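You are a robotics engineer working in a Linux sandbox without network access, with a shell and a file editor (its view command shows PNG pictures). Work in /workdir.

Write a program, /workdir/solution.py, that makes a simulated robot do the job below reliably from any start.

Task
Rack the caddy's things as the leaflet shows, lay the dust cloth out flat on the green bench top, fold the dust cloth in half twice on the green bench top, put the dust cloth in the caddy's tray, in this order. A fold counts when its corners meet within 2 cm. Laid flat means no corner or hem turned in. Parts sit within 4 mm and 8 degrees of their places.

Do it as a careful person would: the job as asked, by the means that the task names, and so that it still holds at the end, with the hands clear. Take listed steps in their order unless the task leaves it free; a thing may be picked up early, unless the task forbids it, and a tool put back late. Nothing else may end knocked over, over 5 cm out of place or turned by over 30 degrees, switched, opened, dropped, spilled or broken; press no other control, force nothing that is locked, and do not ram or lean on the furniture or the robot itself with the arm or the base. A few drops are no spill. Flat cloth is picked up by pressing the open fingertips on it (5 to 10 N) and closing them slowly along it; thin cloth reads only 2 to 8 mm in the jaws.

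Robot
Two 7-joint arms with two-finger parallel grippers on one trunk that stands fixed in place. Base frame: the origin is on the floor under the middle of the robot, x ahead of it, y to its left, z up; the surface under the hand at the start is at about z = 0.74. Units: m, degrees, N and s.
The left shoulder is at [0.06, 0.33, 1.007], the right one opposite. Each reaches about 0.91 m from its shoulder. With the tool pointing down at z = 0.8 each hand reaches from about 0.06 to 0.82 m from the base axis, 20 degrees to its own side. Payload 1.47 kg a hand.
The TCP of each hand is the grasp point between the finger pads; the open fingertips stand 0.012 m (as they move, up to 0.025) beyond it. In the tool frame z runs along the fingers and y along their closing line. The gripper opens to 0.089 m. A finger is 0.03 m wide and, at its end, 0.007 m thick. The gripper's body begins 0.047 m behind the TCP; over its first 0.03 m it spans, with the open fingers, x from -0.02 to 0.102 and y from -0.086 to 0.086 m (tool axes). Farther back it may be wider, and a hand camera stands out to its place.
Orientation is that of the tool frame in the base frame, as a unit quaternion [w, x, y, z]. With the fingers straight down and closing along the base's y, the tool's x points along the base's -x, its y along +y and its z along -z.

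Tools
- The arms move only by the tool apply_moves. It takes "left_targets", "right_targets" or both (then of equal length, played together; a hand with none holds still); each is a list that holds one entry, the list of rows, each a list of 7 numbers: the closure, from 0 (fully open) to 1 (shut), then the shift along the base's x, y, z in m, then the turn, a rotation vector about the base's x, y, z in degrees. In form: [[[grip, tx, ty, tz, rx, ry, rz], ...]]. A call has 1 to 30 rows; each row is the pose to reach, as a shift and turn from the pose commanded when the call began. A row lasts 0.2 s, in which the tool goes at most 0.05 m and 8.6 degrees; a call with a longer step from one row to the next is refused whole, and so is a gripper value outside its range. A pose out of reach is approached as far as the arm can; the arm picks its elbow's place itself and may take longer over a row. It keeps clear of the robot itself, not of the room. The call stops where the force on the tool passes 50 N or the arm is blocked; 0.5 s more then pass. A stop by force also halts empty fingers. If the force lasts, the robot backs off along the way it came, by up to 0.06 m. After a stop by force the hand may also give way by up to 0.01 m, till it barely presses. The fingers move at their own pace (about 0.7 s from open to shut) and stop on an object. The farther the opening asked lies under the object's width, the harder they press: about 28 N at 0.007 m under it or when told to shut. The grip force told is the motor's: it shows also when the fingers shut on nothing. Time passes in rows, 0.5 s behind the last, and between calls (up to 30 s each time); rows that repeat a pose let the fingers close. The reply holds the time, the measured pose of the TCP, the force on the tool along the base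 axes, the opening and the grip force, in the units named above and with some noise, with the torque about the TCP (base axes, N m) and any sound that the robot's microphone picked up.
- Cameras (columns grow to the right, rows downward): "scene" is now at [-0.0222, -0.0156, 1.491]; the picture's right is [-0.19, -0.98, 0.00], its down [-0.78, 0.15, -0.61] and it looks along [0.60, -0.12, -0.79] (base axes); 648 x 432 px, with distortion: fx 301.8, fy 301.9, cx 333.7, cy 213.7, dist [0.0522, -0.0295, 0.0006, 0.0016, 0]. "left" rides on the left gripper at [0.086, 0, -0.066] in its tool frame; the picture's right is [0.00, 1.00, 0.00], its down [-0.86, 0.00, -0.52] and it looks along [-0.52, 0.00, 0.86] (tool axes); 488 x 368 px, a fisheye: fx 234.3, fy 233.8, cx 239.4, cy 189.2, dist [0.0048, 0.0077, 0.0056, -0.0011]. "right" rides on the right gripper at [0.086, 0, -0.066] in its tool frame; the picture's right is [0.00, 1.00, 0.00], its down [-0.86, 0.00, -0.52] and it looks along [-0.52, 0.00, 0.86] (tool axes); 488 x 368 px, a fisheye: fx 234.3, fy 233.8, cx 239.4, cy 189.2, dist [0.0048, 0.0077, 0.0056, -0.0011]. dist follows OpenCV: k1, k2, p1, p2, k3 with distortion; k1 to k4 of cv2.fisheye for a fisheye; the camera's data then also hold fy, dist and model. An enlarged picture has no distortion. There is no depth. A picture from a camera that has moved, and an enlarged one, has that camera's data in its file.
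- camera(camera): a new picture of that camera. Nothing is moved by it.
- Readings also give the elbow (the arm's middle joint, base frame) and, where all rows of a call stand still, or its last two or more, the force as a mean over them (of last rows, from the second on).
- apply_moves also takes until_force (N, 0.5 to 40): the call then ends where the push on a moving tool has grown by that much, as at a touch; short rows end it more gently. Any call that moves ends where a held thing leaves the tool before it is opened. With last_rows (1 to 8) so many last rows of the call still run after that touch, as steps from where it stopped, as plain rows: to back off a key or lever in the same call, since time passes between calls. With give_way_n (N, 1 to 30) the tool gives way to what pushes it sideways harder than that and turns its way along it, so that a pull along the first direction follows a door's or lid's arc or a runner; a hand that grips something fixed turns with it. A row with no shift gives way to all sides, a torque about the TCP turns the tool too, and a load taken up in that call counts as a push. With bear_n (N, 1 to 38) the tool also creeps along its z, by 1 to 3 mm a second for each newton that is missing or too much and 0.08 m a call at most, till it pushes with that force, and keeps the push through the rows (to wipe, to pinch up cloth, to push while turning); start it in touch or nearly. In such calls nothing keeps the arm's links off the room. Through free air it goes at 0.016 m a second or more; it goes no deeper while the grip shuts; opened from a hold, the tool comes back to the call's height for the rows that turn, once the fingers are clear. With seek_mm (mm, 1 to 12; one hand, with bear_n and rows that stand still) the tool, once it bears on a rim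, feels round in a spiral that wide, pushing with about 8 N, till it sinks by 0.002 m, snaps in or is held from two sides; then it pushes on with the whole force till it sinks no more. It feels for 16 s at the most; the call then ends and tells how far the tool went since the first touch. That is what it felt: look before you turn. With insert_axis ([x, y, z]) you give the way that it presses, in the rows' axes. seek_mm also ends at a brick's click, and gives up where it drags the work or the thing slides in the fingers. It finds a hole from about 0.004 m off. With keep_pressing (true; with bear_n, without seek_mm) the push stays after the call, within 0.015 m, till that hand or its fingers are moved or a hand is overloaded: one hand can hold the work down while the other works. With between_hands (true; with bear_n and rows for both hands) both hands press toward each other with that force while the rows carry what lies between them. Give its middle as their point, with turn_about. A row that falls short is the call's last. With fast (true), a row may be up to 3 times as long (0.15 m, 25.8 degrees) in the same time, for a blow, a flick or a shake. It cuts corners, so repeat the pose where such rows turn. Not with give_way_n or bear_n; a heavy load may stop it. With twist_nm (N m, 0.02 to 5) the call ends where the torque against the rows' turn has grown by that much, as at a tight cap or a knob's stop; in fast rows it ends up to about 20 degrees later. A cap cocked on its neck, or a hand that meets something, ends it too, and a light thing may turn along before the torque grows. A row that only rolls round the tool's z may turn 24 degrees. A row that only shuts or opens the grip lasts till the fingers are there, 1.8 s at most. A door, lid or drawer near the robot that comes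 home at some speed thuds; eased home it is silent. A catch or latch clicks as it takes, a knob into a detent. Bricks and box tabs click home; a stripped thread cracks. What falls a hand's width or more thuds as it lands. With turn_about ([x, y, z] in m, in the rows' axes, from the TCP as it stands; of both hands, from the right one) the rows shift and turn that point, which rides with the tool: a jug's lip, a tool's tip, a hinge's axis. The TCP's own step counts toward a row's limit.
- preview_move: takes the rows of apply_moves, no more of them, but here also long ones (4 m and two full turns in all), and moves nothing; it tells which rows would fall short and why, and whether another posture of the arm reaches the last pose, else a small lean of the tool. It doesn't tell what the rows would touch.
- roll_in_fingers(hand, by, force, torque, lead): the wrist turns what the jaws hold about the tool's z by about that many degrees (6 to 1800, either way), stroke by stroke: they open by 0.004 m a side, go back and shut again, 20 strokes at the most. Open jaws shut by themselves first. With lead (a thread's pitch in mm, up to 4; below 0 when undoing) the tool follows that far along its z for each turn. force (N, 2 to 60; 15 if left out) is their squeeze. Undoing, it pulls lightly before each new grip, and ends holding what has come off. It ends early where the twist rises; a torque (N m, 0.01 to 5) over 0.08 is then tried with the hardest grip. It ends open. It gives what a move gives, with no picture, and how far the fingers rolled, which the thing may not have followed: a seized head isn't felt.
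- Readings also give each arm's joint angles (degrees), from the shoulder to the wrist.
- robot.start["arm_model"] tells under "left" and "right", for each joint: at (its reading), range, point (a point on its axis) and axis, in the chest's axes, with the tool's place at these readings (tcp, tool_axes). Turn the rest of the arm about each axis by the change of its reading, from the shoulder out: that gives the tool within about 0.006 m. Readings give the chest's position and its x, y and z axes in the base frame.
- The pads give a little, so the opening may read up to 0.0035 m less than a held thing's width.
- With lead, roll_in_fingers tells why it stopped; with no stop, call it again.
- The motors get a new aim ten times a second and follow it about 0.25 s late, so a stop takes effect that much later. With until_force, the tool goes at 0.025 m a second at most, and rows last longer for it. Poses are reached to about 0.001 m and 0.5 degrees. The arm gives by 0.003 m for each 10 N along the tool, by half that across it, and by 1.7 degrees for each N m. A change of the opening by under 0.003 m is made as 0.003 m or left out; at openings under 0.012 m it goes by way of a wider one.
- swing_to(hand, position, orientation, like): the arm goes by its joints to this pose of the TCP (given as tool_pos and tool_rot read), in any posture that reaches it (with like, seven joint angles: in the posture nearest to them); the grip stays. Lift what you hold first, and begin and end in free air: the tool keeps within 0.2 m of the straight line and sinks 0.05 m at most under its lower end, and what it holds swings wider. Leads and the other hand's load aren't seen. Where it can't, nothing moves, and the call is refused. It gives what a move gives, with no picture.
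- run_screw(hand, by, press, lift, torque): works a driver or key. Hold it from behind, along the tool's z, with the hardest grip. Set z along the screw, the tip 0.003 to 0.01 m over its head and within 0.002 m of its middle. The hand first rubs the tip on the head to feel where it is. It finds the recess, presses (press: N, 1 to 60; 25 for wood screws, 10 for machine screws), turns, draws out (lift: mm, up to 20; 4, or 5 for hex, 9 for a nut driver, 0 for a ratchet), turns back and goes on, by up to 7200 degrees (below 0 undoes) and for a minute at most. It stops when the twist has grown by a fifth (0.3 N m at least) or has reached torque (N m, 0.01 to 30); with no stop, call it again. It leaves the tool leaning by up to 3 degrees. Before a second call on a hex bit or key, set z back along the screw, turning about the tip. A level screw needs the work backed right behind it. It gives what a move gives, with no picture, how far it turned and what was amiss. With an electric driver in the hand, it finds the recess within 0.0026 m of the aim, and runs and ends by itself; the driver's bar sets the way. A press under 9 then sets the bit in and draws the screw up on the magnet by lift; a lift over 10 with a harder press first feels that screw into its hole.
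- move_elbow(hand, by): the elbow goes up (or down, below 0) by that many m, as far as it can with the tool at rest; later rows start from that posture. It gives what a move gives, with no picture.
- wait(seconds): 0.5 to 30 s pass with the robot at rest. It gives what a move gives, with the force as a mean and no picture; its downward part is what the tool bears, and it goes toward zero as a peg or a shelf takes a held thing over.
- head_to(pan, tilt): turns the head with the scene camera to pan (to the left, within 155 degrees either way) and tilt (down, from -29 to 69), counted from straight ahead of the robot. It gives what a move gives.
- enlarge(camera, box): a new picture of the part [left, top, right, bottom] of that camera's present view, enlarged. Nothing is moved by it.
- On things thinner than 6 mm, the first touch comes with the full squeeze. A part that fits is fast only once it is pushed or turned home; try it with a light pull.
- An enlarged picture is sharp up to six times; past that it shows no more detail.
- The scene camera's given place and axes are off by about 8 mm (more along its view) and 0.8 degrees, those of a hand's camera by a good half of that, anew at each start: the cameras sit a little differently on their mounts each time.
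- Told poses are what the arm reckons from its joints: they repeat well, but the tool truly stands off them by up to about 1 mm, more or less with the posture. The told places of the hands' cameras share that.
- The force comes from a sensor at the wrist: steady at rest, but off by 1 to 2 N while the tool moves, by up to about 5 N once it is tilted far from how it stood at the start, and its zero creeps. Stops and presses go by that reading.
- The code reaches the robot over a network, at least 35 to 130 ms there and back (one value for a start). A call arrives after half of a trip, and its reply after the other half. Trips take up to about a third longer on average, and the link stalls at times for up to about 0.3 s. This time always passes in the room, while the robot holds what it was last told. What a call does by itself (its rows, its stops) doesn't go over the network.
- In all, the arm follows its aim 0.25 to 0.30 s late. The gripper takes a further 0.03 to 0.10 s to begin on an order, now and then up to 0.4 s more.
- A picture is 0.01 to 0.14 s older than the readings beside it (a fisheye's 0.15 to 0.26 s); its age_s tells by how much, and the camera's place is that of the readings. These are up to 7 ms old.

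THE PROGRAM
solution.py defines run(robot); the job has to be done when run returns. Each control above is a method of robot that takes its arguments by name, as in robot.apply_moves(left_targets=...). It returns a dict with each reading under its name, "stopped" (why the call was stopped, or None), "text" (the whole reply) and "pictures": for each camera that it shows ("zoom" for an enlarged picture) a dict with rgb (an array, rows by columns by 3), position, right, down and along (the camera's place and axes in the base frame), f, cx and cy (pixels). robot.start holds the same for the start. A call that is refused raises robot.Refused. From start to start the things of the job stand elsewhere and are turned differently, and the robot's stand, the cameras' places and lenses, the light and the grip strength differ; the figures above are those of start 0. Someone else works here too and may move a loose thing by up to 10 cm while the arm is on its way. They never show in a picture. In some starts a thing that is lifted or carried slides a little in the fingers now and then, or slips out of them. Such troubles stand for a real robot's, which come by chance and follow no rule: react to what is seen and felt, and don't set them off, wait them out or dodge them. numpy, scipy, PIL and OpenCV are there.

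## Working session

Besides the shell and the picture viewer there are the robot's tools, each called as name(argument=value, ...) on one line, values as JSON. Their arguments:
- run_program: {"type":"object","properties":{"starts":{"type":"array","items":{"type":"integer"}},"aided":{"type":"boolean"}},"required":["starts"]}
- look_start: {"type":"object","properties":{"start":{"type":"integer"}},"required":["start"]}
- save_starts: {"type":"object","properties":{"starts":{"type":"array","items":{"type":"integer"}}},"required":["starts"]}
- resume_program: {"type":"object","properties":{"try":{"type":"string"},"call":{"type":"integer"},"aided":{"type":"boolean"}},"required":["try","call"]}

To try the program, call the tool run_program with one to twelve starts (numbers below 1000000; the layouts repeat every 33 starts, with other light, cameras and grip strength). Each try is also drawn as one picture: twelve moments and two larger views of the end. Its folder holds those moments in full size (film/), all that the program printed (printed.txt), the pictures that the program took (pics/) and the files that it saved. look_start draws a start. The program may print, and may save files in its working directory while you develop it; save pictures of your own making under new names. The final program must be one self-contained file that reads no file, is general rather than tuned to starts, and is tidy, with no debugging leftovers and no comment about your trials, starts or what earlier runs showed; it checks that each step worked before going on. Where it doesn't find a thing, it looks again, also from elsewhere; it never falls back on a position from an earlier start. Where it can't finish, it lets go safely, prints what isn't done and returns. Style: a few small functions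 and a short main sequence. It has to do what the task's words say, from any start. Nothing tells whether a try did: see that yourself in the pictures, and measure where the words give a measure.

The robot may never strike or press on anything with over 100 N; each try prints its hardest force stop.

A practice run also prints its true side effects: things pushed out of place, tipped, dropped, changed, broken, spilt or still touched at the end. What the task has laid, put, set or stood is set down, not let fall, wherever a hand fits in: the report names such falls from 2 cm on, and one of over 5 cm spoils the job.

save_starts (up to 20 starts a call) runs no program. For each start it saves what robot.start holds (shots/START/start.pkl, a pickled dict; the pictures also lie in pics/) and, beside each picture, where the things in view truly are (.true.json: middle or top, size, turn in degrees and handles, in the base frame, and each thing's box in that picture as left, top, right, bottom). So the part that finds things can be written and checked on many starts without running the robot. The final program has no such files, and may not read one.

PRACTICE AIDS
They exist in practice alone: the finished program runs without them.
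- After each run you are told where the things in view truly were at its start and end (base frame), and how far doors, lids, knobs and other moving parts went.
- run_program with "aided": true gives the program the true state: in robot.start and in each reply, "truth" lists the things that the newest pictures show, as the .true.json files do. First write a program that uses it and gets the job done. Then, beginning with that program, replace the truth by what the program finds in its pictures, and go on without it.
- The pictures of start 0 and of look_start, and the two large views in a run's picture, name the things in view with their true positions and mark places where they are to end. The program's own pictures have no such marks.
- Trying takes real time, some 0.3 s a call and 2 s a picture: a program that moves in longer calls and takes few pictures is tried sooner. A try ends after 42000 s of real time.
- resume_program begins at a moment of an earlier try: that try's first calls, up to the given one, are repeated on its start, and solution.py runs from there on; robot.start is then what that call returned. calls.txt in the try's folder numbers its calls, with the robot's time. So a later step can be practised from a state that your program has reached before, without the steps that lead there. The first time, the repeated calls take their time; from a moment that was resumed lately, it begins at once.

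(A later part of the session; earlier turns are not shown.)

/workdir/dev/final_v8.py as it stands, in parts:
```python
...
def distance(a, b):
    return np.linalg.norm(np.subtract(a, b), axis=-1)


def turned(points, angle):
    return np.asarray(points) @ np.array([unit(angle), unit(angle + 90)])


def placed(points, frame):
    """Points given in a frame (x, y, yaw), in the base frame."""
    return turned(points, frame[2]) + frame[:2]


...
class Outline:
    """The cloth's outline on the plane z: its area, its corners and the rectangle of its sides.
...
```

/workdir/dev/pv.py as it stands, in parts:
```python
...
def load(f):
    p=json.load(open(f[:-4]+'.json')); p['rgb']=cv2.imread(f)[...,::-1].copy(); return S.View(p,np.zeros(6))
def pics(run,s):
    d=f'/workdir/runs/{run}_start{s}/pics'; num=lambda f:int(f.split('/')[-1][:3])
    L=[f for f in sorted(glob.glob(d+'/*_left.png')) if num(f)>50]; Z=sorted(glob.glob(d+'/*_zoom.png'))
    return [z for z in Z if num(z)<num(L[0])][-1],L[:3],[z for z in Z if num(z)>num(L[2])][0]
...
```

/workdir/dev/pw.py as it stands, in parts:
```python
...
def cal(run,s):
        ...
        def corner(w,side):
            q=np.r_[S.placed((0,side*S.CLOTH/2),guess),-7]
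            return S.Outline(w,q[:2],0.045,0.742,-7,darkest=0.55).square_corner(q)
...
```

```bash
cd /workdir; ls runs/066_start739 runs/066_start739/pics | grep -v json | tr '\n' ' '; cat runs/066_start739/log.txt 2>/dev/null | cut -c1-250 || cat runs/066_start739/printed.txt; cat > dev/rv.py <<'E'
import sys,cv2,glob,numpy as np
d=glob.glob(f'/workdir/runs/{sys.argv[1]}_start*')[0]
P=[f for f in sorted(glob.glob(d+'/pics/*.png')) if 'scene' not in f and not f.split('/')[-1].startswith('000')]
T=[]
for f in P:
    a=cv2.resize(cv2.imread(f),(400,290),interpolation=cv2.INTER_AREA); cv2.putText(a,f.split('/')[-1][:-4],(4,20),0,.6,(255,255,255),2); T.append(a)
n=int(sys.argv[2]); T=T[int(sys.argv[3]) if len(sys.argv)>3 else 0:]; T+=[T[0]*0]*(-len(T)%n)
cv2.imwrite('/tmp/a.png',np.vstack([np.hstack(T[i:i+n]) for i in range(0,len(T),n)]))
E
cd dev; ./py rv.py 066 3
```

```text
runs/066_start739: calls.txt film film.png log.txt pics printed.txt solution.py  runs/066_start739/pics: 278_left.png 284_scene.png 285_zoom.png 286_left.png 287_right.png 289_zoom.png 290_left.png 291_right.png 293_zoom.png 294_left.png 295_right.png 297_zoom.png 298_left.png 299_right.png 302_zoom.png 303_left.png 304_right.png 307_zoom.png 308_left.png 309_right.png 316_zoom.png VARIANT 0
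try 739 Zone(edge=0.5029, y=-0.0703)
hem t=449.6 l:[0.5022, -0.1971, 0.7463] [90.0, 51.0, -0.0] F[-0.2, -0.1, 1.6] T[-0.04, -0.35, 0.02] w0.0029 g28.2 
  K grip true [[14, 123, 1], [12, 112, 2], [-27, -217, 29], [-23, -213, 24]] top 0.769 open 0.51 spread 342
grip t=449.6 l:[0.5022, -0.1971, 0.7463] [90.0, 51.0, -0.0] F[-0.2, -0.1, 1.6] T[-0.04, -0.35, 0.02] w0.0029 g28.2 r:[0.6234, -0.2147, 0.7519] [83.0, 0.0, -0.0] F[-0.4, -0.4, 0.0] T[0.07, -0.02, -0.01] w0.0029 g5.4 
strip frame [array([  30.7, -144.6]), array([ 153.1, -144.4]), array([ 30.7, 139.6]), array([148.1, 131.4])]
  K at (0.5, 0.85, 0.13, 0.115) true [[15, 123, 1], [13, 113, 2], [3, -39, 159], [10, -39, 155]] top 0.899 open 0.29 spread 162
at (0.5, 0.85, 0.13, 0.115) t=454.8 l:[0.5223, -0.056, 0.8677] [-131.0, 44.0, -6.0] F[0.0, 0.0, -1.6] T[-0.07, -0.36, 0.02] w0.0029 g27.8 r:[0.6352, -0.0779, 0.8552] [-70.0, -0.0, -0.0] F[-1.7, -0.2, -0.3] T[0.07, 0.03, 0.01] w0.0029 g4.6 
  K at (0.9, 1, 0.072, 0.06) true [[16, 123, 1], [13, 113, 2], [19, 78, 100], [25, 79, 95]] top 0.84 open 0.24 spread 45
at (0.9, 1, 0.072, 0.06) t=457.4 l:[0.5391, 0.0559, 0.8125] [-107.0, 38.0, -10.0] F[2.0, -0.7, -1.0] T[-0.03, -0.29, 0.02] w0.0029 g28.0 r:[0.6545, 0.0324, 0.7994] [-97.0, 0.0, 0.0] F[-2.9, 0.3, 0.0] T[0.09, 0.07, 0.02] w0.0029 g5.0 
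  K at (1, 1, 0.016, 0.016) true [[15, 123, 1], [12, 112, 3], [25, 106, 44], [31, 107, 39]] top 0.784 open 0.23 spread 23
at (1, 1, 0.016, 0.016) t=459.1 l:[0.5441, 0.084, 0.7571] [-107.0, 36.0, -11.0] F[2.1, -0.5, 0.3] T[-0.07, -0.35, 0.03] w0.0029 g28.0 r:[0.6592, 0.0598, 0.7582] [-98.0, 2.0, 1.0] F[-2.8, 0.2, 2.5] T[0.09, 0.06, 0.02] w0.0029 g5.0 
  K far free true [[12, 121, 1], [9, 111, 2], [24, 106, 44], [30, 107, 39]] top 0.784 open 0.24 spread 23
far free t=462.7 l:[0.5435, 0.0833, 0.7562] [-107.0, 36.0, -11.0] F[-0.4, 0.1, 1.4] T[-0.1, -0.31, 0.06] w0.0029 g27.9 r:[0.6888, 0.0588, 0.8166] [-97.0, 7.0, 4.0] F[-0.3, -0.7, -0.5] T[0.13, -0.04, -0.01] w0.0241 g0.0 
  K near free true [[12, 121, 1], [10, 111, 2], [-5, 114, 2], [3, 115, 6]] top 0.766 open 0.26 spread 18
near free t=466.6 l:[0.5199, 0.0858, 0.8248] [-107.0, 36.0, -11.0] F[-1.0, -0.1, -1.3] T[-0.05, -0.25, 0.09] w0.0296 g0.0 r:[0.6891, 0.0588, 0.8167] [-97.0, 7.0, 4.0] F[-0.6, -0.3, -0.4] T[0.06, -0.09, -0.02] w0.0241 g0.1 
seen t 477.8 c [80. 43.] size [173. 158.] yaw -4.0 area 0.23 dent 182
   true [[12, 121, 1], [10, 111, 2], [-5, 114, 2], [3, 115, 6]] top 0.766 open 0.26 spread 18
```

View /tmp/a.png

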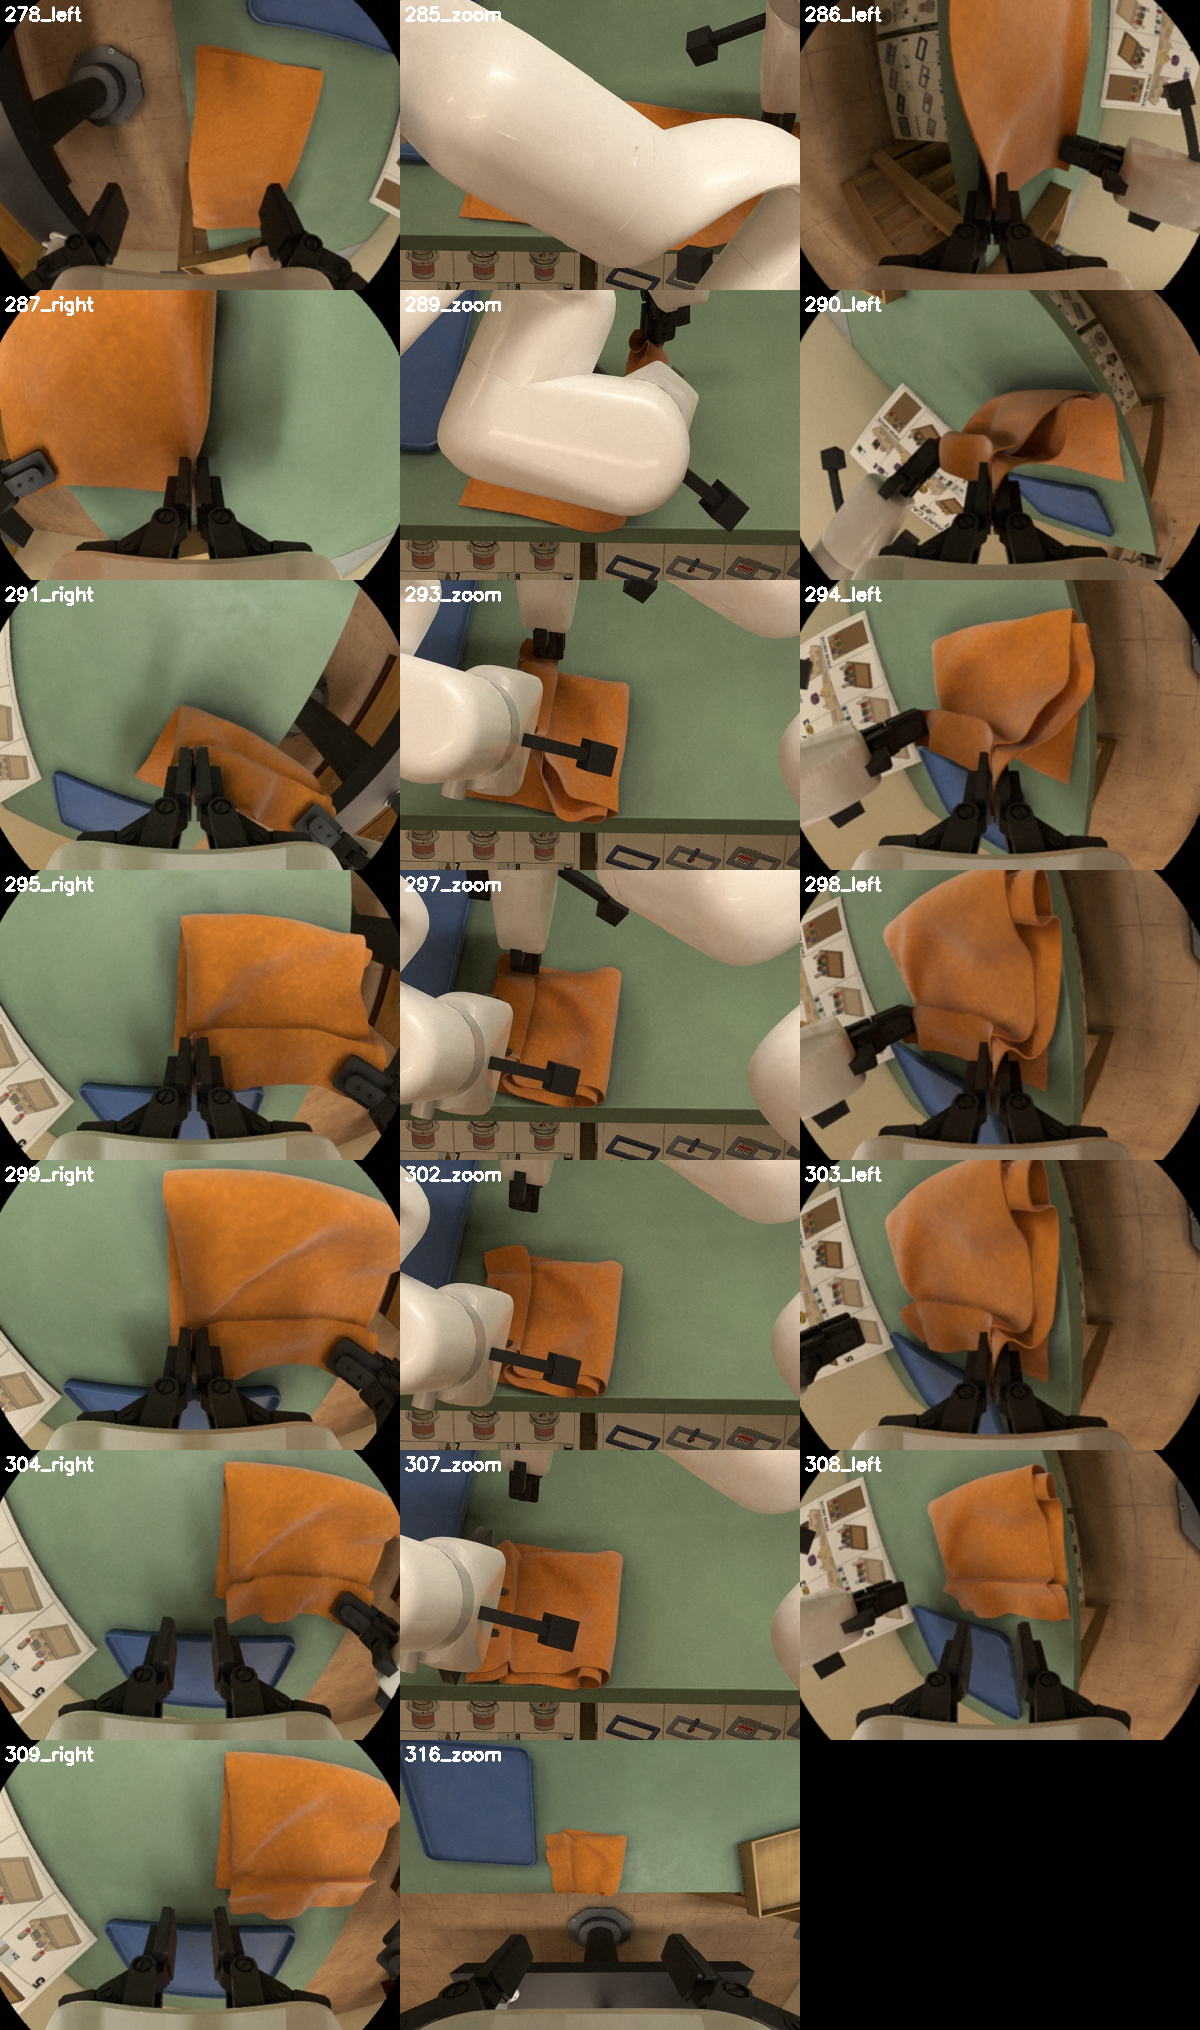

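```bash
cd /workdir/dev; cat > pz.py <<'E'
import sys,glob,numpy as np
from multiprocessing import Pool
import final_v8 as S
from pv import load,pics
from pw import cal
def one(a):
    run,s=a
    try:
        flat,L,pk=pics(run,s); g,mount,share,_=cal(run,s)
        v=load(flat); v.mount=mount; v.rgb*=g
        V=[load(f) for f in L]
        gl=(V[0].position[:2]+V[2].position[:2])/2; guess=np.r_[gl-S.turned((0,S.CLOTH/2),-7),-7]
        m=S.placed((0.148,0),guess); mid=np.array([m[0]-0.138+0.17,m[1]])
        o=S.Outline(v,mid,0.21,0.742); r=[]
        for side in (1,-1):
            c=(o.corner(-1,side)+o.corner(1,side))/2; q=S.turned(o.rim-c,-o.yaw); k=(abs(q[:,0])<0.025)&(abs(q[:,1])<0.03)
            r.append(side*np.median(q[k,1])*1000); r.append(c)
        return f'{s} bulge L {r[0]:5.1f} R {r[2]:5.1f} span {S.distance(r[1],r[3])*1000:.0f} size {(o.size*1000).round()} yaw {o.yaw:.1f} mount {(mount*1000).round(1)}'
    except Exception as e: return f'{s} {e!r}'
if __name__=='__main__':
    A=[(r,d.split('start')[-1]) for r in sys.argv[1].split(',') for d in sorted(glob.glob(f'/workdir/runs/{r}_start*'))]
    with Pool(8) as p: R=p.map(one,A)
    for r in R: print(r[:62],'PLEAT'*(r[:3] in '717 729 733 739'),'mild'*(r[:3] in '718 741 744 721'),'smooth'*(r[:3] in '710 716 725 735'))
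E
./py pz.py 063,064,065
```

```text
709 bulge L  -7.5 R  10.5 span 333 size [334. 331.] yaw 0.0 mo   
710 bulge L  -6.0 R  11.5 span 333 size [333. 333.] yaw 0.0 mo   smooth
711 bulge L  -7.0 R  11.0 span 332 size [334. 333.] yaw 0.4 mo   
712 bulge L  -7.0 R  11.0 span 333 size [334. 332.] yaw 0.0 mo   
713 bulge L  -7.0 R  10.5 span 334 size [334. 331.] yaw 0.0 mo   
714 bulge L  -7.5 R  10.5 span 333 size [333. 331.] yaw 0.4 mo   
715 bulge L  -7.0 R  10.5 span 334 size [335. 332.] yaw 0.0 mo   
716 bulge L  -7.5 R  10.1 span 334 size [334. 331.] yaw 0.4 mo   smooth
717 bulge L  -7.0 R  10.0 span 335 size [335. 332.] yaw 0.0 mo PLEAT  
718 bulge L  -6.0 R   9.0 span 335 size [336. 334.] yaw 1.0 mo  mild 
719 bulge L  -8.5 R  10.5 span 334 size [333. 330.] yaw 0.2 mo   
720 bulge L  -6.0 R  11.0 span 334 size [336. 333.] yaw 0.2 mo   
721 bulge L  -7.5 R  11.5 span 333 size [334. 332.] yaw 0.2 mo  mild 
722 bulge L  -7.0 R  10.5 span 335 size [335. 333.] yaw 0.7 mo   
723 bulge L  -7.0 R  11.0 span 333 size [333. 331.] yaw 0.2 mo   
724 bulge L  -7.0 R  10.5 span 334 size [334. 332.] yaw 0.2 mo   
725 bulge L  -7.0 R  11.1 span 333 size [337. 331.] yaw 1.6 mo   smooth
726 bulge L  -7.5 R  10.5 span 334 size [334. 332.] yaw 0.2 mo   
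727 bulge L  -8.0 R  11.0 span 334 size [334. 331.] yaw 0.2 mo   
728 bulge L  -7.0 R  10.0 span 334 size [334. 332.] yaw 0.0 mo   
729 bulge L  -7.0 R  10.5 span 333 size [334. 331.] yaw 0.4 mo PLEAT  
730 bulge L  -8.0 R   9.0 span 332 size [333. 329.] yaw 0.5 mo   
731 bulge L  -7.5 R  11.4 span 333 size [334. 332.] yaw 0.6 mo   
732 bulge L  -7.5 R  10.0 span 334 size [333. 331.] yaw 0.0 mo   
733 bulge L  -7.0 R  11.0 span 334 size [334. 332.] yaw 0.0 mo PLEAT  
734 IndexError('list index out of range')   
735 bulge L  -6.5 R  11.0 span 333 size [334. 332.] yaw 0.2 mo   smooth
736 bulge L  -8.0 R  10.5 span 335 size [335. 331.] yaw 0.0 mo   
737 bulge L  -8.0 R  10.5 span 334 size [334. 331.] yaw -0.2 m   
738 bulge L  -7.0 R  10.5 span 334 size [334. 331.] yaw 0.0 mo   
739 bulge L  -6.5 R  10.5 span 332 size [333. 331.] yaw 0.2 mo PLEAT  
740 bulge L  -7.0 R  10.5 span 334 size [333. 332.] yaw 0.4 mo   
741 bulge L  -7.5 R  11.5 span 334 size [334. 332.] yaw 0.0 mo  mild 
742 bulge L  -7.0 R  10.5 span 333 size [333. 331.] yaw 0.0 mo   
743 bulge L  -7.0 R  11.5 span 333 size [334. 332.] yaw 0.0 mo   
744 bulge L  -5.0 R  10.5 span 334 size [332. 333.] yaw 0.2 mo  mild 
```

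```bash
cd /workdir; ls dev/src; wc -l dev/src/*; cat dev/src/f_cloth.py
```

```text
a_base.py
b_vision.py
c_caddy.py
d_rack.py
e_sight.py
f_cloth.py
g_job.py
  223 dev/src/a_base.py
  140 dev/src/b_vision.py
  191 dev/src/c_caddy.py
  212 dev/src/d_rack.py
   79 dev/src/e_sight.py
  392 dev/src/f_cloth.py
   66 dev/src/g_job.py
 1303 total


# -------------------------------------------------------- handling the cloth

HEM_GRIP = 0.026  # how much of a hem the fingers take when it juts over the bench's edge
INSET = 0.03  # from the folded cloth's corners to the hold on its hems
PINCH = 0.05  # how much cloth the fingers gather for the first fold
FLAP = 0.021  # from a pinch's middle to the hem beside it
ELBOW_OUT = {"left": [35, 50, 30, 100, -85, 55, -147],  # postures in which a hand can lean far over at the edge
             "right": [-10, 40, 60, 140, -118, 66, 52]}
VIEW_BOX = [60, 40, 420, 280]


class Zone(NamedTuple):
    """The free part of the bench: its near edge and its middle."""
    edge: float
    y: float


def finger_end(width):
    """How far the fingers stand beyond the TCP at this opening."""
    return np.interp(width, [0, 0.035, 0.05, 0.07, OPEN], [TIP, TIP, 0.0228, 0.0184, 0.012])


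def with_width(pose, width, still):
    """The pose at another opening, with the finger on the side still staying where it is."""
    _, closing, fingers = pose.rotation.as_matrix().T
    shift = (closing * np.sign(closing[:2] @ still) * (pose.width - width) / 2
             + fingers * (finger_end(pose.width) - finger_end(width)))
    return pose.moved(shift[:2], shift[2]).but(width=width)


def poses(rig, hands=SIDE):
    return {hand: rig.pose(hand) for hand in hands}


def follow(rig, pairs, **options):
    rig.move({hand: [pair[hand] for pair in pairs] for hand in SIDE}, **options)


def check_cloth_held(rig, hands):
    if any(map(rig.empty, hands)):
        raise Failed("the cloth is not in the fingers")


def withdraw(rig):
    """Takes both hands up and apart."""
    rig.move({hand: in_reach(hand, pose.moved(0.03 * SIDE[hand] * LEFT).but(z=max(pose.z, 0.87)))
              for hand, pose in poses(rig).items()})
    rig.swing("left", Pose(0.4, 0.45, 1.0, 0))
    rig.swing("right", Pose(0.45, -0.2, 1.02, 0))
    rig.move({hand: pose.but(width=OPEN) for hand, pose in poses(rig).items()})


def set_down(rig):
    """Lowers whatever the hands hold till it touches, and lets it go."""
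    loaded = poses(rig, [hand for hand in SIDE if rig.presses(hand) and not rig.empty(hand)])
    if loaded:
        rig.move({hand: in_reach(hand, pose.but(z=min(pose.z, BENCH_Z + 0.012))) for hand, pose in loaded.items()},
                 until_force=3)
    for hand in SIDE:
        rig.let_go(hand, min(rig.gap(hand) + 0.015, OPEN), HOVER_Z)


def look_down(rig, xy, yaw=0.0, hand="right"):
    pose = Pose(*xy - 0.045 * unit(yaw), 1.045, yaw, *12 * unit(yaw))
    too_far = distance(pose.xy, SHOULDER[hand][:2]) - 0.82
    rig.move({hand: in_reach(hand, pose.moved(-max(too_far, 0) * unit(yaw)), unit(yaw))}, rest=1)
    return rig.view(hand, VIEW_BOX)


def find_heap(rig, edge):
    return Outline(rig.view("scene"), (edge + 0.26, 0.2), (0.25, 0.45), 0.76)


def see_cloth(rig, zone):
    withdraw(rig)
    middle = np.array([zone.edge + CLOTH / 2, zone.y])
    return Outline(look_down(rig, middle), middle, CLOTH / 2 + 0.04, BENCH_Z + 0.002)


def see_corner(rig, strip, side, turn):
    """Looks at the strip's corner on this side from close by, with the left hand turned so; gives it and the view."""
    guess, yaw = np.r_[placed((0, side * CLOTH / 2), strip), strip[2]], strip[2] + turn
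    lean = 20 * (side < 0)  # away from the right hand
    up, back = 0.14 * unit(lean)
    spot = placed((-back, 0), guess) - CAMERA_OFFSET * unit(yaw)
    rig.move({"left": Pose(*spot, BENCH_Z + up, yaw, *lean * unit(strip[2]))}, rest=1)
    view = rig.view("left")
    return Outline(view, guess[:2], 0.045, BENCH_Z + 0.002, strip[2], darkest=0.55).square_corner(guess), view


def see_strip(rig, strip):
    """Measures the frame of the middle of the hems. The camera's error cancels between looks turned both ways."""
    rig.move({"left": in_reach("left", rig.pose("left").moved(0.03 * LEFT, 0.06))})
    (left, _), (right, _), (again, view) = (see_corner(rig, strip, *way) for way in ((1, -90), (-1, -90), (1, 90)))
    if Outline(view, placed((0.09, 0.12), strip), (0.13, 0.09), BENCH_Z + 0.004, strip[2]).size[0] > CLOTH / 2 + 0.02:
        raise Failed("the hems of the first fold do not meet")
    return np.r_[(right + again) / 2, heading(left - right) - 90]


def see_packet(rig, zone):
    """Looks at the cloth after its second fold."""
    middle = np.array([zone.edge + 0.05, zone.y + CLOTH / 4])
    packet = Outline(look_down(rig, middle), middle, 0.2, BENCH_Z + 0.005)
    if packet.size.max() > CLOTH / 2 + 0.02:
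        raise Failed("the hems of the second fold do not meet")
    return packet


def pressing(hand, xy, z, yaw, width, lean=0):
    """A pose with both fingertips on the plane z, turned from yaw no more than reaching it takes."""
    for turn in range(0, 40, 4):
        way = unit(wrap(yaw + SIDE[hand] * turn, bearing(hand, xy), 180))
        pose = in_reach(hand, Pose(*xy, z, yaw + SIDE[hand] * turn, *lean * way, width), way, headroom=0.06)
        tilt = np.hypot(pose.lean_x, pose.lean_y)
        if tilt < 47 and reaches(hand, pose.moved(up=0.06)):
            return pose.moved(up=0.015 * np.sin(np.radians(tilt)))
    raise Failed("the cloth is out of reach")


def touch_down(rig, holds, gap):
    rig.move({hand: [in_reach(hand, hold.but(z=0.88)), hold.moved(up=0.04), hold.moved(up=gap)]
              for hand, hold in holds.items()})
    for hand, hold in holds.items():
        if not rig.move({hand: hold.moved(up=-0.012)}, step=0.005, until_force=3):
            raise Failed("the fingers felt nothing under them")


def pinch(rig, holds, gap):
    """Pinches the cloth up with these hands, wider and harder with one that missed it."""
    for force in (8, 9, 10):
        touch_down(rig, holds, gap)
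        rig.move(poses(rig, holds), rest=3, bear_n=force)
        rig.move({hand: [pose.but(width=pose.width / 2), pose.but(width=0)]
                  for hand, pose in poses(rig, holds).items()}, rest=4, bear_n=force)
        rig.move({hand: pose.moved(up=0.03) for hand, pose in poses(rig, holds).items()}, step=0.015)
        holds = {hand: hold.but(width=hold.width + 0.008) for hand, hold in holds.items() if rig.empty(hand)}
        if not holds:
            return
    raise Failed("the cloth could not be pinched up")


def push_back_leaflet(rig, zone):
    """Nudges the leaflet's stand back where it leaves the cloth no room."""
    for _ in range(3):
        x, y = nearest_obstacle(look_down(rig, np.array([zone.edge + CLOTH / 2, zone.y])), zone)
        if x > zone.edge + CLOTH + 0.017:
            return
        hand = "left" if y > 0 else "right"
        end = in_reach(hand, Pose(zone.edge + CLOTH + 0.01, y, BENCH_Z + 0.008, -90 * SIDE[hand], 30, 0, 0), AWAY)
        above = end.but(x=x - 0.075).moved(up=0.1)
        withdraw(rig)
        rig.move({hand: [above, end.but(x=x - 0.035)]})
        rig.move({hand: end}, until_force=15)
        rig.move({hand: above})
        withdraw(rig)
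        rig.park("left")


def pinch_corners(rig, xy):
    """Pinches up the two near corners of the cloth that lies about xy."""
    heap = Outline(look_down(rig, xy, bearing("right", xy)), xy, 0.25, 0.75)
    holds = {}
    for hand, inset, lean in (("left", 0.01, 0), ("right", 0.02, 30)):
        spot = heap.corner(NEAR, SIDE[hand]) + turned((0.029, -SIDE[hand] * inset), heap.yaw)
        holds[hand] = pressing(hand, spot, 0.7465, heap.yaw + 92, 0.045, lean)
    for hand in ("right", "left"):
        rig.swing(hand, in_reach(hand, holds[hand].but(z=0.9)))
    pinch(rig, holds, gap=0.03)


def hang_and_lay(rig, zone):
    """Hangs the cloth taut from its held corners and lays it toward the robot.

    The hands open beyond the bench's edge, where the pinched hem can spring out.
    """
    start = poses(rig)
    span = start["left"].xy - start["right"].xy
    middle, half, askew = start["right"].xy + span / 2, distance(span, 0) / 2 - 0.004, wrap(heading(span) - 90)

    def pair(xy, z, half, askew=0.0):
        arm = half * unit(90 + askew)
        return {hand: in_reach(hand, Pose(*xy + SIDE[hand] * arm, z, 90 * round(pose.yaw / 90) + askew, width=0))
                for hand, pose in start.items()}

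    free = np.array([0.52, zone.y + 0.01])  # the right hand holds farther from its side than the left one
    rig.move({hand: in_reach(hand, pose.but(z=0.93)) for hand, pose in start.items()}, step=0.035)
    follow(rig, [pair(0.7 * middle + 0.3 * free, 1.09, half, 0.6 * askew), pair(free, 1.1, half)], step=0.04)
    check_cloth_held(rig, SIDE)
    follow(rig, [pair(free, 1.1, CLOTH / 2)], step=0.005, until_force=2)
    half = distance(rig.pose("left").xy, rig.pose("right").xy) / 2 - 0.003
    way = [pair(np.array([zone.edge + x, free[1]]), z, half)
           for x, z in ((0.3, 1.06), (0.25, 1.005), (0.02, 0.775), (-0.03, 0.75))]
    follow(rig, way[:1], step=0.035, rest=1)
    follow(rig, way[1:], step=0.025)
    check_cloth_held(rig, SIDE)
    rig.move({hand: pose.but(width=0.05) for hand, pose in poses(rig).items()}, rest=1)
    rig.move({hand: pose.moved(-0.01 * AWAY, 0.06) for hand, pose in poses(rig).items()}, step=0.02)


def draw(rig, ends, shifts):
    """Presses a fingertip of each of these hands on the cloth and draws it along by its shift, to its end."""
    touch_down(rig, {hand: end.moved(-shifts[hand]) for hand, end in ends.items()}, 0.015)
    rig.move(poses(rig, ends), rest=2, bear_n=5)
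    rig.move({hand: pose.moved(shifts[hand]) for hand, pose in poses(rig, ends).items()}, step=0.008, bear_n=5)


def draw_in(rig, zone):
    """Draws the laid cloth by its far corners till it is all on the bench; gives its outline."""
    places, ends = {}, {}
    for hand, side in SIDE.items():
        places[hand] = np.array([zone.edge + CLOTH + 0.006, zone.y + side * (CLOTH / 2 - 0.002)])
        end = Pose(*places[hand] - (0.024, side * 0.028), BENCH_Z + 0.004, -90 * side, 10, 0, 0)
        ends[hand] = in_reach(hand, end, AWAY, 0.06)
    for drawn in range(3):
        outline = see_cloth(rig, zone)
        shifts = {hand: places[hand] - outline.corner(FAR, side) for hand, side in SIDE.items()}
        if drawn == 2 or distance(list(shifts.values()), 0).max() < 0.012:
            return outline
        draw(rig, ends, shifts)


def spread_cloth(rig, zone):
    """Lays the cloth out flat; gives its outline."""
    for _ in range(3):
        with suppress(Failed):
            pinch_corners(rig, find_heap(rig, zone.edge).centre)
            hang_and_lay(rig, zone)
            outline = draw_in(rig, zone)
            if outline.dent() < 0.016:
                return outline
        set_down(rig)
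        withdraw(rig)
        rig.park("left")
    raise Failed("the cloth would not lie flat")


def pinch_middle(rig, outline):
    """Pinches the spread cloth up at both ends of its middle line."""
    middles = {hand: (outline.corner(NEAR, side) + outline.corner(FAR, side)) / 2 for hand, side in SIDE.items()}
    way = heading(middles["left"] - middles["right"])
    holds = {hand: pressing(hand, middles[hand] - side * FLAP * unit(way), BENCH_Z + 0.002, way + 90 * side + 90, PINCH)
             for hand, side in SIDE.items()}
    pinch(rig, holds, gap=0.012)


def fold_once(rig, zone):
    """Lifts the cloth by its middle line and lays it away from the robot, the right corners jutting over the edge.

    The right hand keeps hold of the crease. Gives the frame of the middle of the hems.
    """
    start, hang, askew = poses(rig), (CLOTH - PINCH) / 2, -7
    half = distance(start["left"].xy, start["right"].xy) / 2

    def pair(x, z, yaw):
        middle = (zone.edge + x - 0.007, zone.y, yaw)
        return {hand: in_reach(hand, Pose(*placed((0, side * half), middle), BENCH_Z + z, yaw - 90 * side, width=0))
                for hand, side in SIDE.items()}

    rig.move({hand: in_reach(hand, pose.but(z=BENCH_Z + hang + 0.025)) for hand, pose in start.items()}, step=0.02)
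    rig.move(pair(-0.025, hang + 0.02, 0), step=0.025, rest=1)
    follow(rig, [pair(-0.022, hang - 0.03, 0), pair(0.03, hang - 0.045, 0),
                 pair(hang - 0.045, 0.04, askew), pair(hang, 0.012, askew)], step=0.02)
    check_cloth_held(rig, SIDE)
    free_crease(rig, "left")
    return np.r_[placed((-hang - 0.003, 0), (zone.edge + hang - 0.007, zone.y, askew)), askew]


def free_crease(rig, hand):
    """Lets a pinched crease go and strokes it down."""
    rig.move({hand: rig.pose(hand).but(width=0.024)}, rest=1)
    pose = rig.pose(hand)
    stroke = ((0, 0.008), (0.03, 0.012), (0.03, 0.06))
    rig.move({hand: [in_reach(hand, pose.moved(x * AWAY, z)) for x, z in stroke]}, step=0.012)


def hem_hold(hand, zone, y):
    """A hold on hems at the bench's edge, as flat as the robot's table and its other arm let the wrist be."""
    other_arm = SHOULDER[hand][:2] * (1, -1)
    room = zone.edge - max(0.135, other_arm[0] + 0.034 + np.sqrt(max(0.125 ** 2 - (y - other_arm[1]) ** 2, 0)))
    lean = np.degrees(np.arcsin(np.clip(room / 0.27, 0.47, 0.77)))
    return Pose(zone.edge - 0.004, y, BENCH_Z + np.interp(lean, (28, 50), (0.008, 0.002)), 90, lean, 0, 0)


def grip_hem(rig, hand, hold):
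    """Comes up under the hems that jut over the edge and shuts on their faces."""
    wide = with_width(hold, 0.085, -AWAY)
    rig.swing(hand, wide.moved((-0.02, 0.06 * SIDE[hand]), 0.1), ELBOW_OUT[hand])
    under = ((-0.03, 0.07), (-0.03, -0.02), (-0.018, -0.042), (-0.002, -0.042))
    up = ((-0.002, -0.032), (-0.008, -0.022), (-0.009, -0.013), (-0.003, -0.007), (0, -0.002), (0, 0))
    rig.move({hand: [wide.moved(x * AWAY, z) for x, z in under]}, step=0.02)
    rig.move({hand: [wide.moved(x * AWAY, z) for x, z in up]}, step=0.005)
    rig.move({hand: [with_width(hold, width, -AWAY) for width in np.linspace(0.075, 0, 7)]}, rest=2)
    check_cloth_held(rig, [hand])


def free_hem(rig, hand, back):
    """Opens the upper finger and draws the lower one out from under the hems."""
    opened = with_width(rig.pose(hand), 0.03, back)
    rig.move({hand: opened}, rest=1)
    rig.move({hand: [opened.moved(x * back, z) for x, z in ((0.015, 0), (0.03, 0.02), (0.035, 0.06))]}, step=0.01)


def fold_again(rig, zone, strip):
    """Turns the right half of the strip over onto its left half, by its hems and its crease."""
    strip = see_strip(rig, strip)
    way = strip[2]
    grip_hem(rig, "left", hem_hold("left", zone, placed((0, FLAP - CLOTH / 2), strip)[1]))
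    near, far = rig.pose("left"), rig.pose("right").but(lean_x=0, lean_y=0)

    def mirrored(pose, spring):
        return (*placed(turned(pose.xy - strip[:2], -way) * (1, -1) + spring, strip), BENCH_Z)

    near_goal = Pose(*mirrored(near, (0, -0.005)), 270 + 2 * way, *min(near.lean_x, 38) * unit(2 * way), 0)
    far_goal = Pose(*mirrored(far, (-0.005, -0.013)), far.yaw - 180, width=0)

    def pair(share, turn, *heights):
        left, right = (between(a, b, share).but(z=BENCH_Z + z, yaw=between(a, b, turn).yaw)
                       for a, b, z in zip((near, far), (near_goal, far_goal), heights))
        slack = 0.012 * np.sin(np.pi * turn)  # the held hems stand across the strip while the hands turn
        return {"left": left, "right": in_reach("right", right.moved(-slack * unit(way)))}

    rise = ((0.02, 0.1, 0.025, 0.025), (0.1, 0.35, 0.065, 0.065), (0.25, 0.6, 0.11, 0.095), (0.5, 0.85, 0.13, 0.115))
    fall = ((0.6, 0.95, 0.126, 0.111), (0.75, 1, 0.108, 0.093), (0.9, 1, 0.072, 0.06), (0.97, 1, 0.048, 0.038),
            (1, 1, 0.034, 0.026), (1, 1, 0.016, 0.016))
    for keys in (rise, fall):
        follow(rig, [pair(*key) for key in keys], step=0.02, roll=True)
    check_cloth_held(rig, SIDE)
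    free_crease(rig, "right")
    free_hem(rig, "left", -unit(way))


def draw_to_edge(rig, zone):
    """Draws the folded cloth along till its corners jut over the edge; gives a hold on them."""
    for _ in range(3):
        packet = see_packet(rig, zone)
        hold = hem_hold("right", zone, packet.corner(NEAR, 1)[1] - INSET)
        jut = zone.edge - packet.near_side(hold.y)
        if jut > HEM_GRIP - 0.003:
            return hold
        end = in_reach("right", Pose(zone.edge + 0.022, hold.y - 0.015, BENCH_Z + 0.008, 90, 10, 0, 0), AWAY, 0.06)
        draw(rig, {"right": end}, {"right": (jut - HEM_GRIP - (hold.z - BENCH_Z)) * AWAY})
        rig.move({"right": rig.pose("right").moved(up=0.04)}, step=0.015)
    raise Failed("the folded cloth would not slide to the edge")


def lift_packet(rig, hold):
    """Takes the folded cloth by its four corners."""
    grip_hem(rig, "right", hold)
    hold = rig.pose("right")
    way = ((0.01, 0, 0.04, 50), (0.06, -0.03, 0.13, 35), (0.1, -0.06, 0.23, 20), (0.06, -0.06, 0.35, 15))
    rig.move({"right": [in_reach("right", hold.moved((x, y), z).but(lean_x=min(lean, hold.lean_x)))
                        for x, y, z, lean in way]}, step=0.02)
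    check_cloth_held(rig, ["right"])


def over_tray(caddy, x, y, z, lean):
    """A pose of the hand that holds the packet over the tray, with the rack not behind it."""
    ahead = bearing("right", caddy[:2])
    yaw = min(wrap(caddy[2] + np.array([0, 90, 180]), ahead), key=lambda yaw: abs(yaw - ahead + 25))
    xy = placed((x, y + CLOTH / 4 - INSET), np.r_[caddy[:2], yaw])
    return in_reach("right", Pose(*xy, TRAY_Z + z, yaw + 90, *lean * unit(yaw), 0))


def carry_packet(rig, survey):
    """Hangs the packet over the tray, following the caddy if that has been moved."""
    for _ in range(3):
        rig.move({"right": over_tray(survey.frame, 0.05, -0.06, 0.345, 15)}, step=0.025, rest=1)
        frame = fit_caddy(rig.view("right"), survey.frame)
        if frame is None or distance(frame[:2], survey.frame[:2]) < 0.01:
            return
        survey.follow(frame)


def lay_packet(rig, caddy):
    """Lays the hanging packet in the middle of the tray.

    One finger pins the packet to the tray while the other lets its corners fall back.
    """
    rig.move({"right": over_tray(caddy, 0.083, -0.065, 0.22, 15)}, step=0.025, rest=1)
    way = ((0.083, -0.065, 0.175, 15), (0.053, -0.052, 0.15, 17), (0.003, -0.025, 0.1, 20),
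           (-0.027, 0.002, 0.05, 20), (-0.042, 0.004, 0.028, 16), (-0.05, -0.004, 0.016, 12))
    rig.move({"right": [over_tray(caddy, *key) for key in way]}, step=0.015)
    end = over_tray(caddy, -0.05, -0.004, 0.004, 12)
    rig.move({"right": end}, step=0.004, until_force=2)
    check_cloth_held(rig, ["right"])
    back = unit(end.yaw + 90)
    opening = [with_width(rig.pose("right"), width, -back) for width in np.linspace(0.012, 0.034, 5)]
    rig.move({"right": opening}, rest=2)
    away = ((0.004, 0.015), (0.012, 0.06), (0.012, 0.16))
    rig.move({"right": [in_reach("right", opening[-1].moved(x * back, z)) for x, z in away]}, step=0.01)
```

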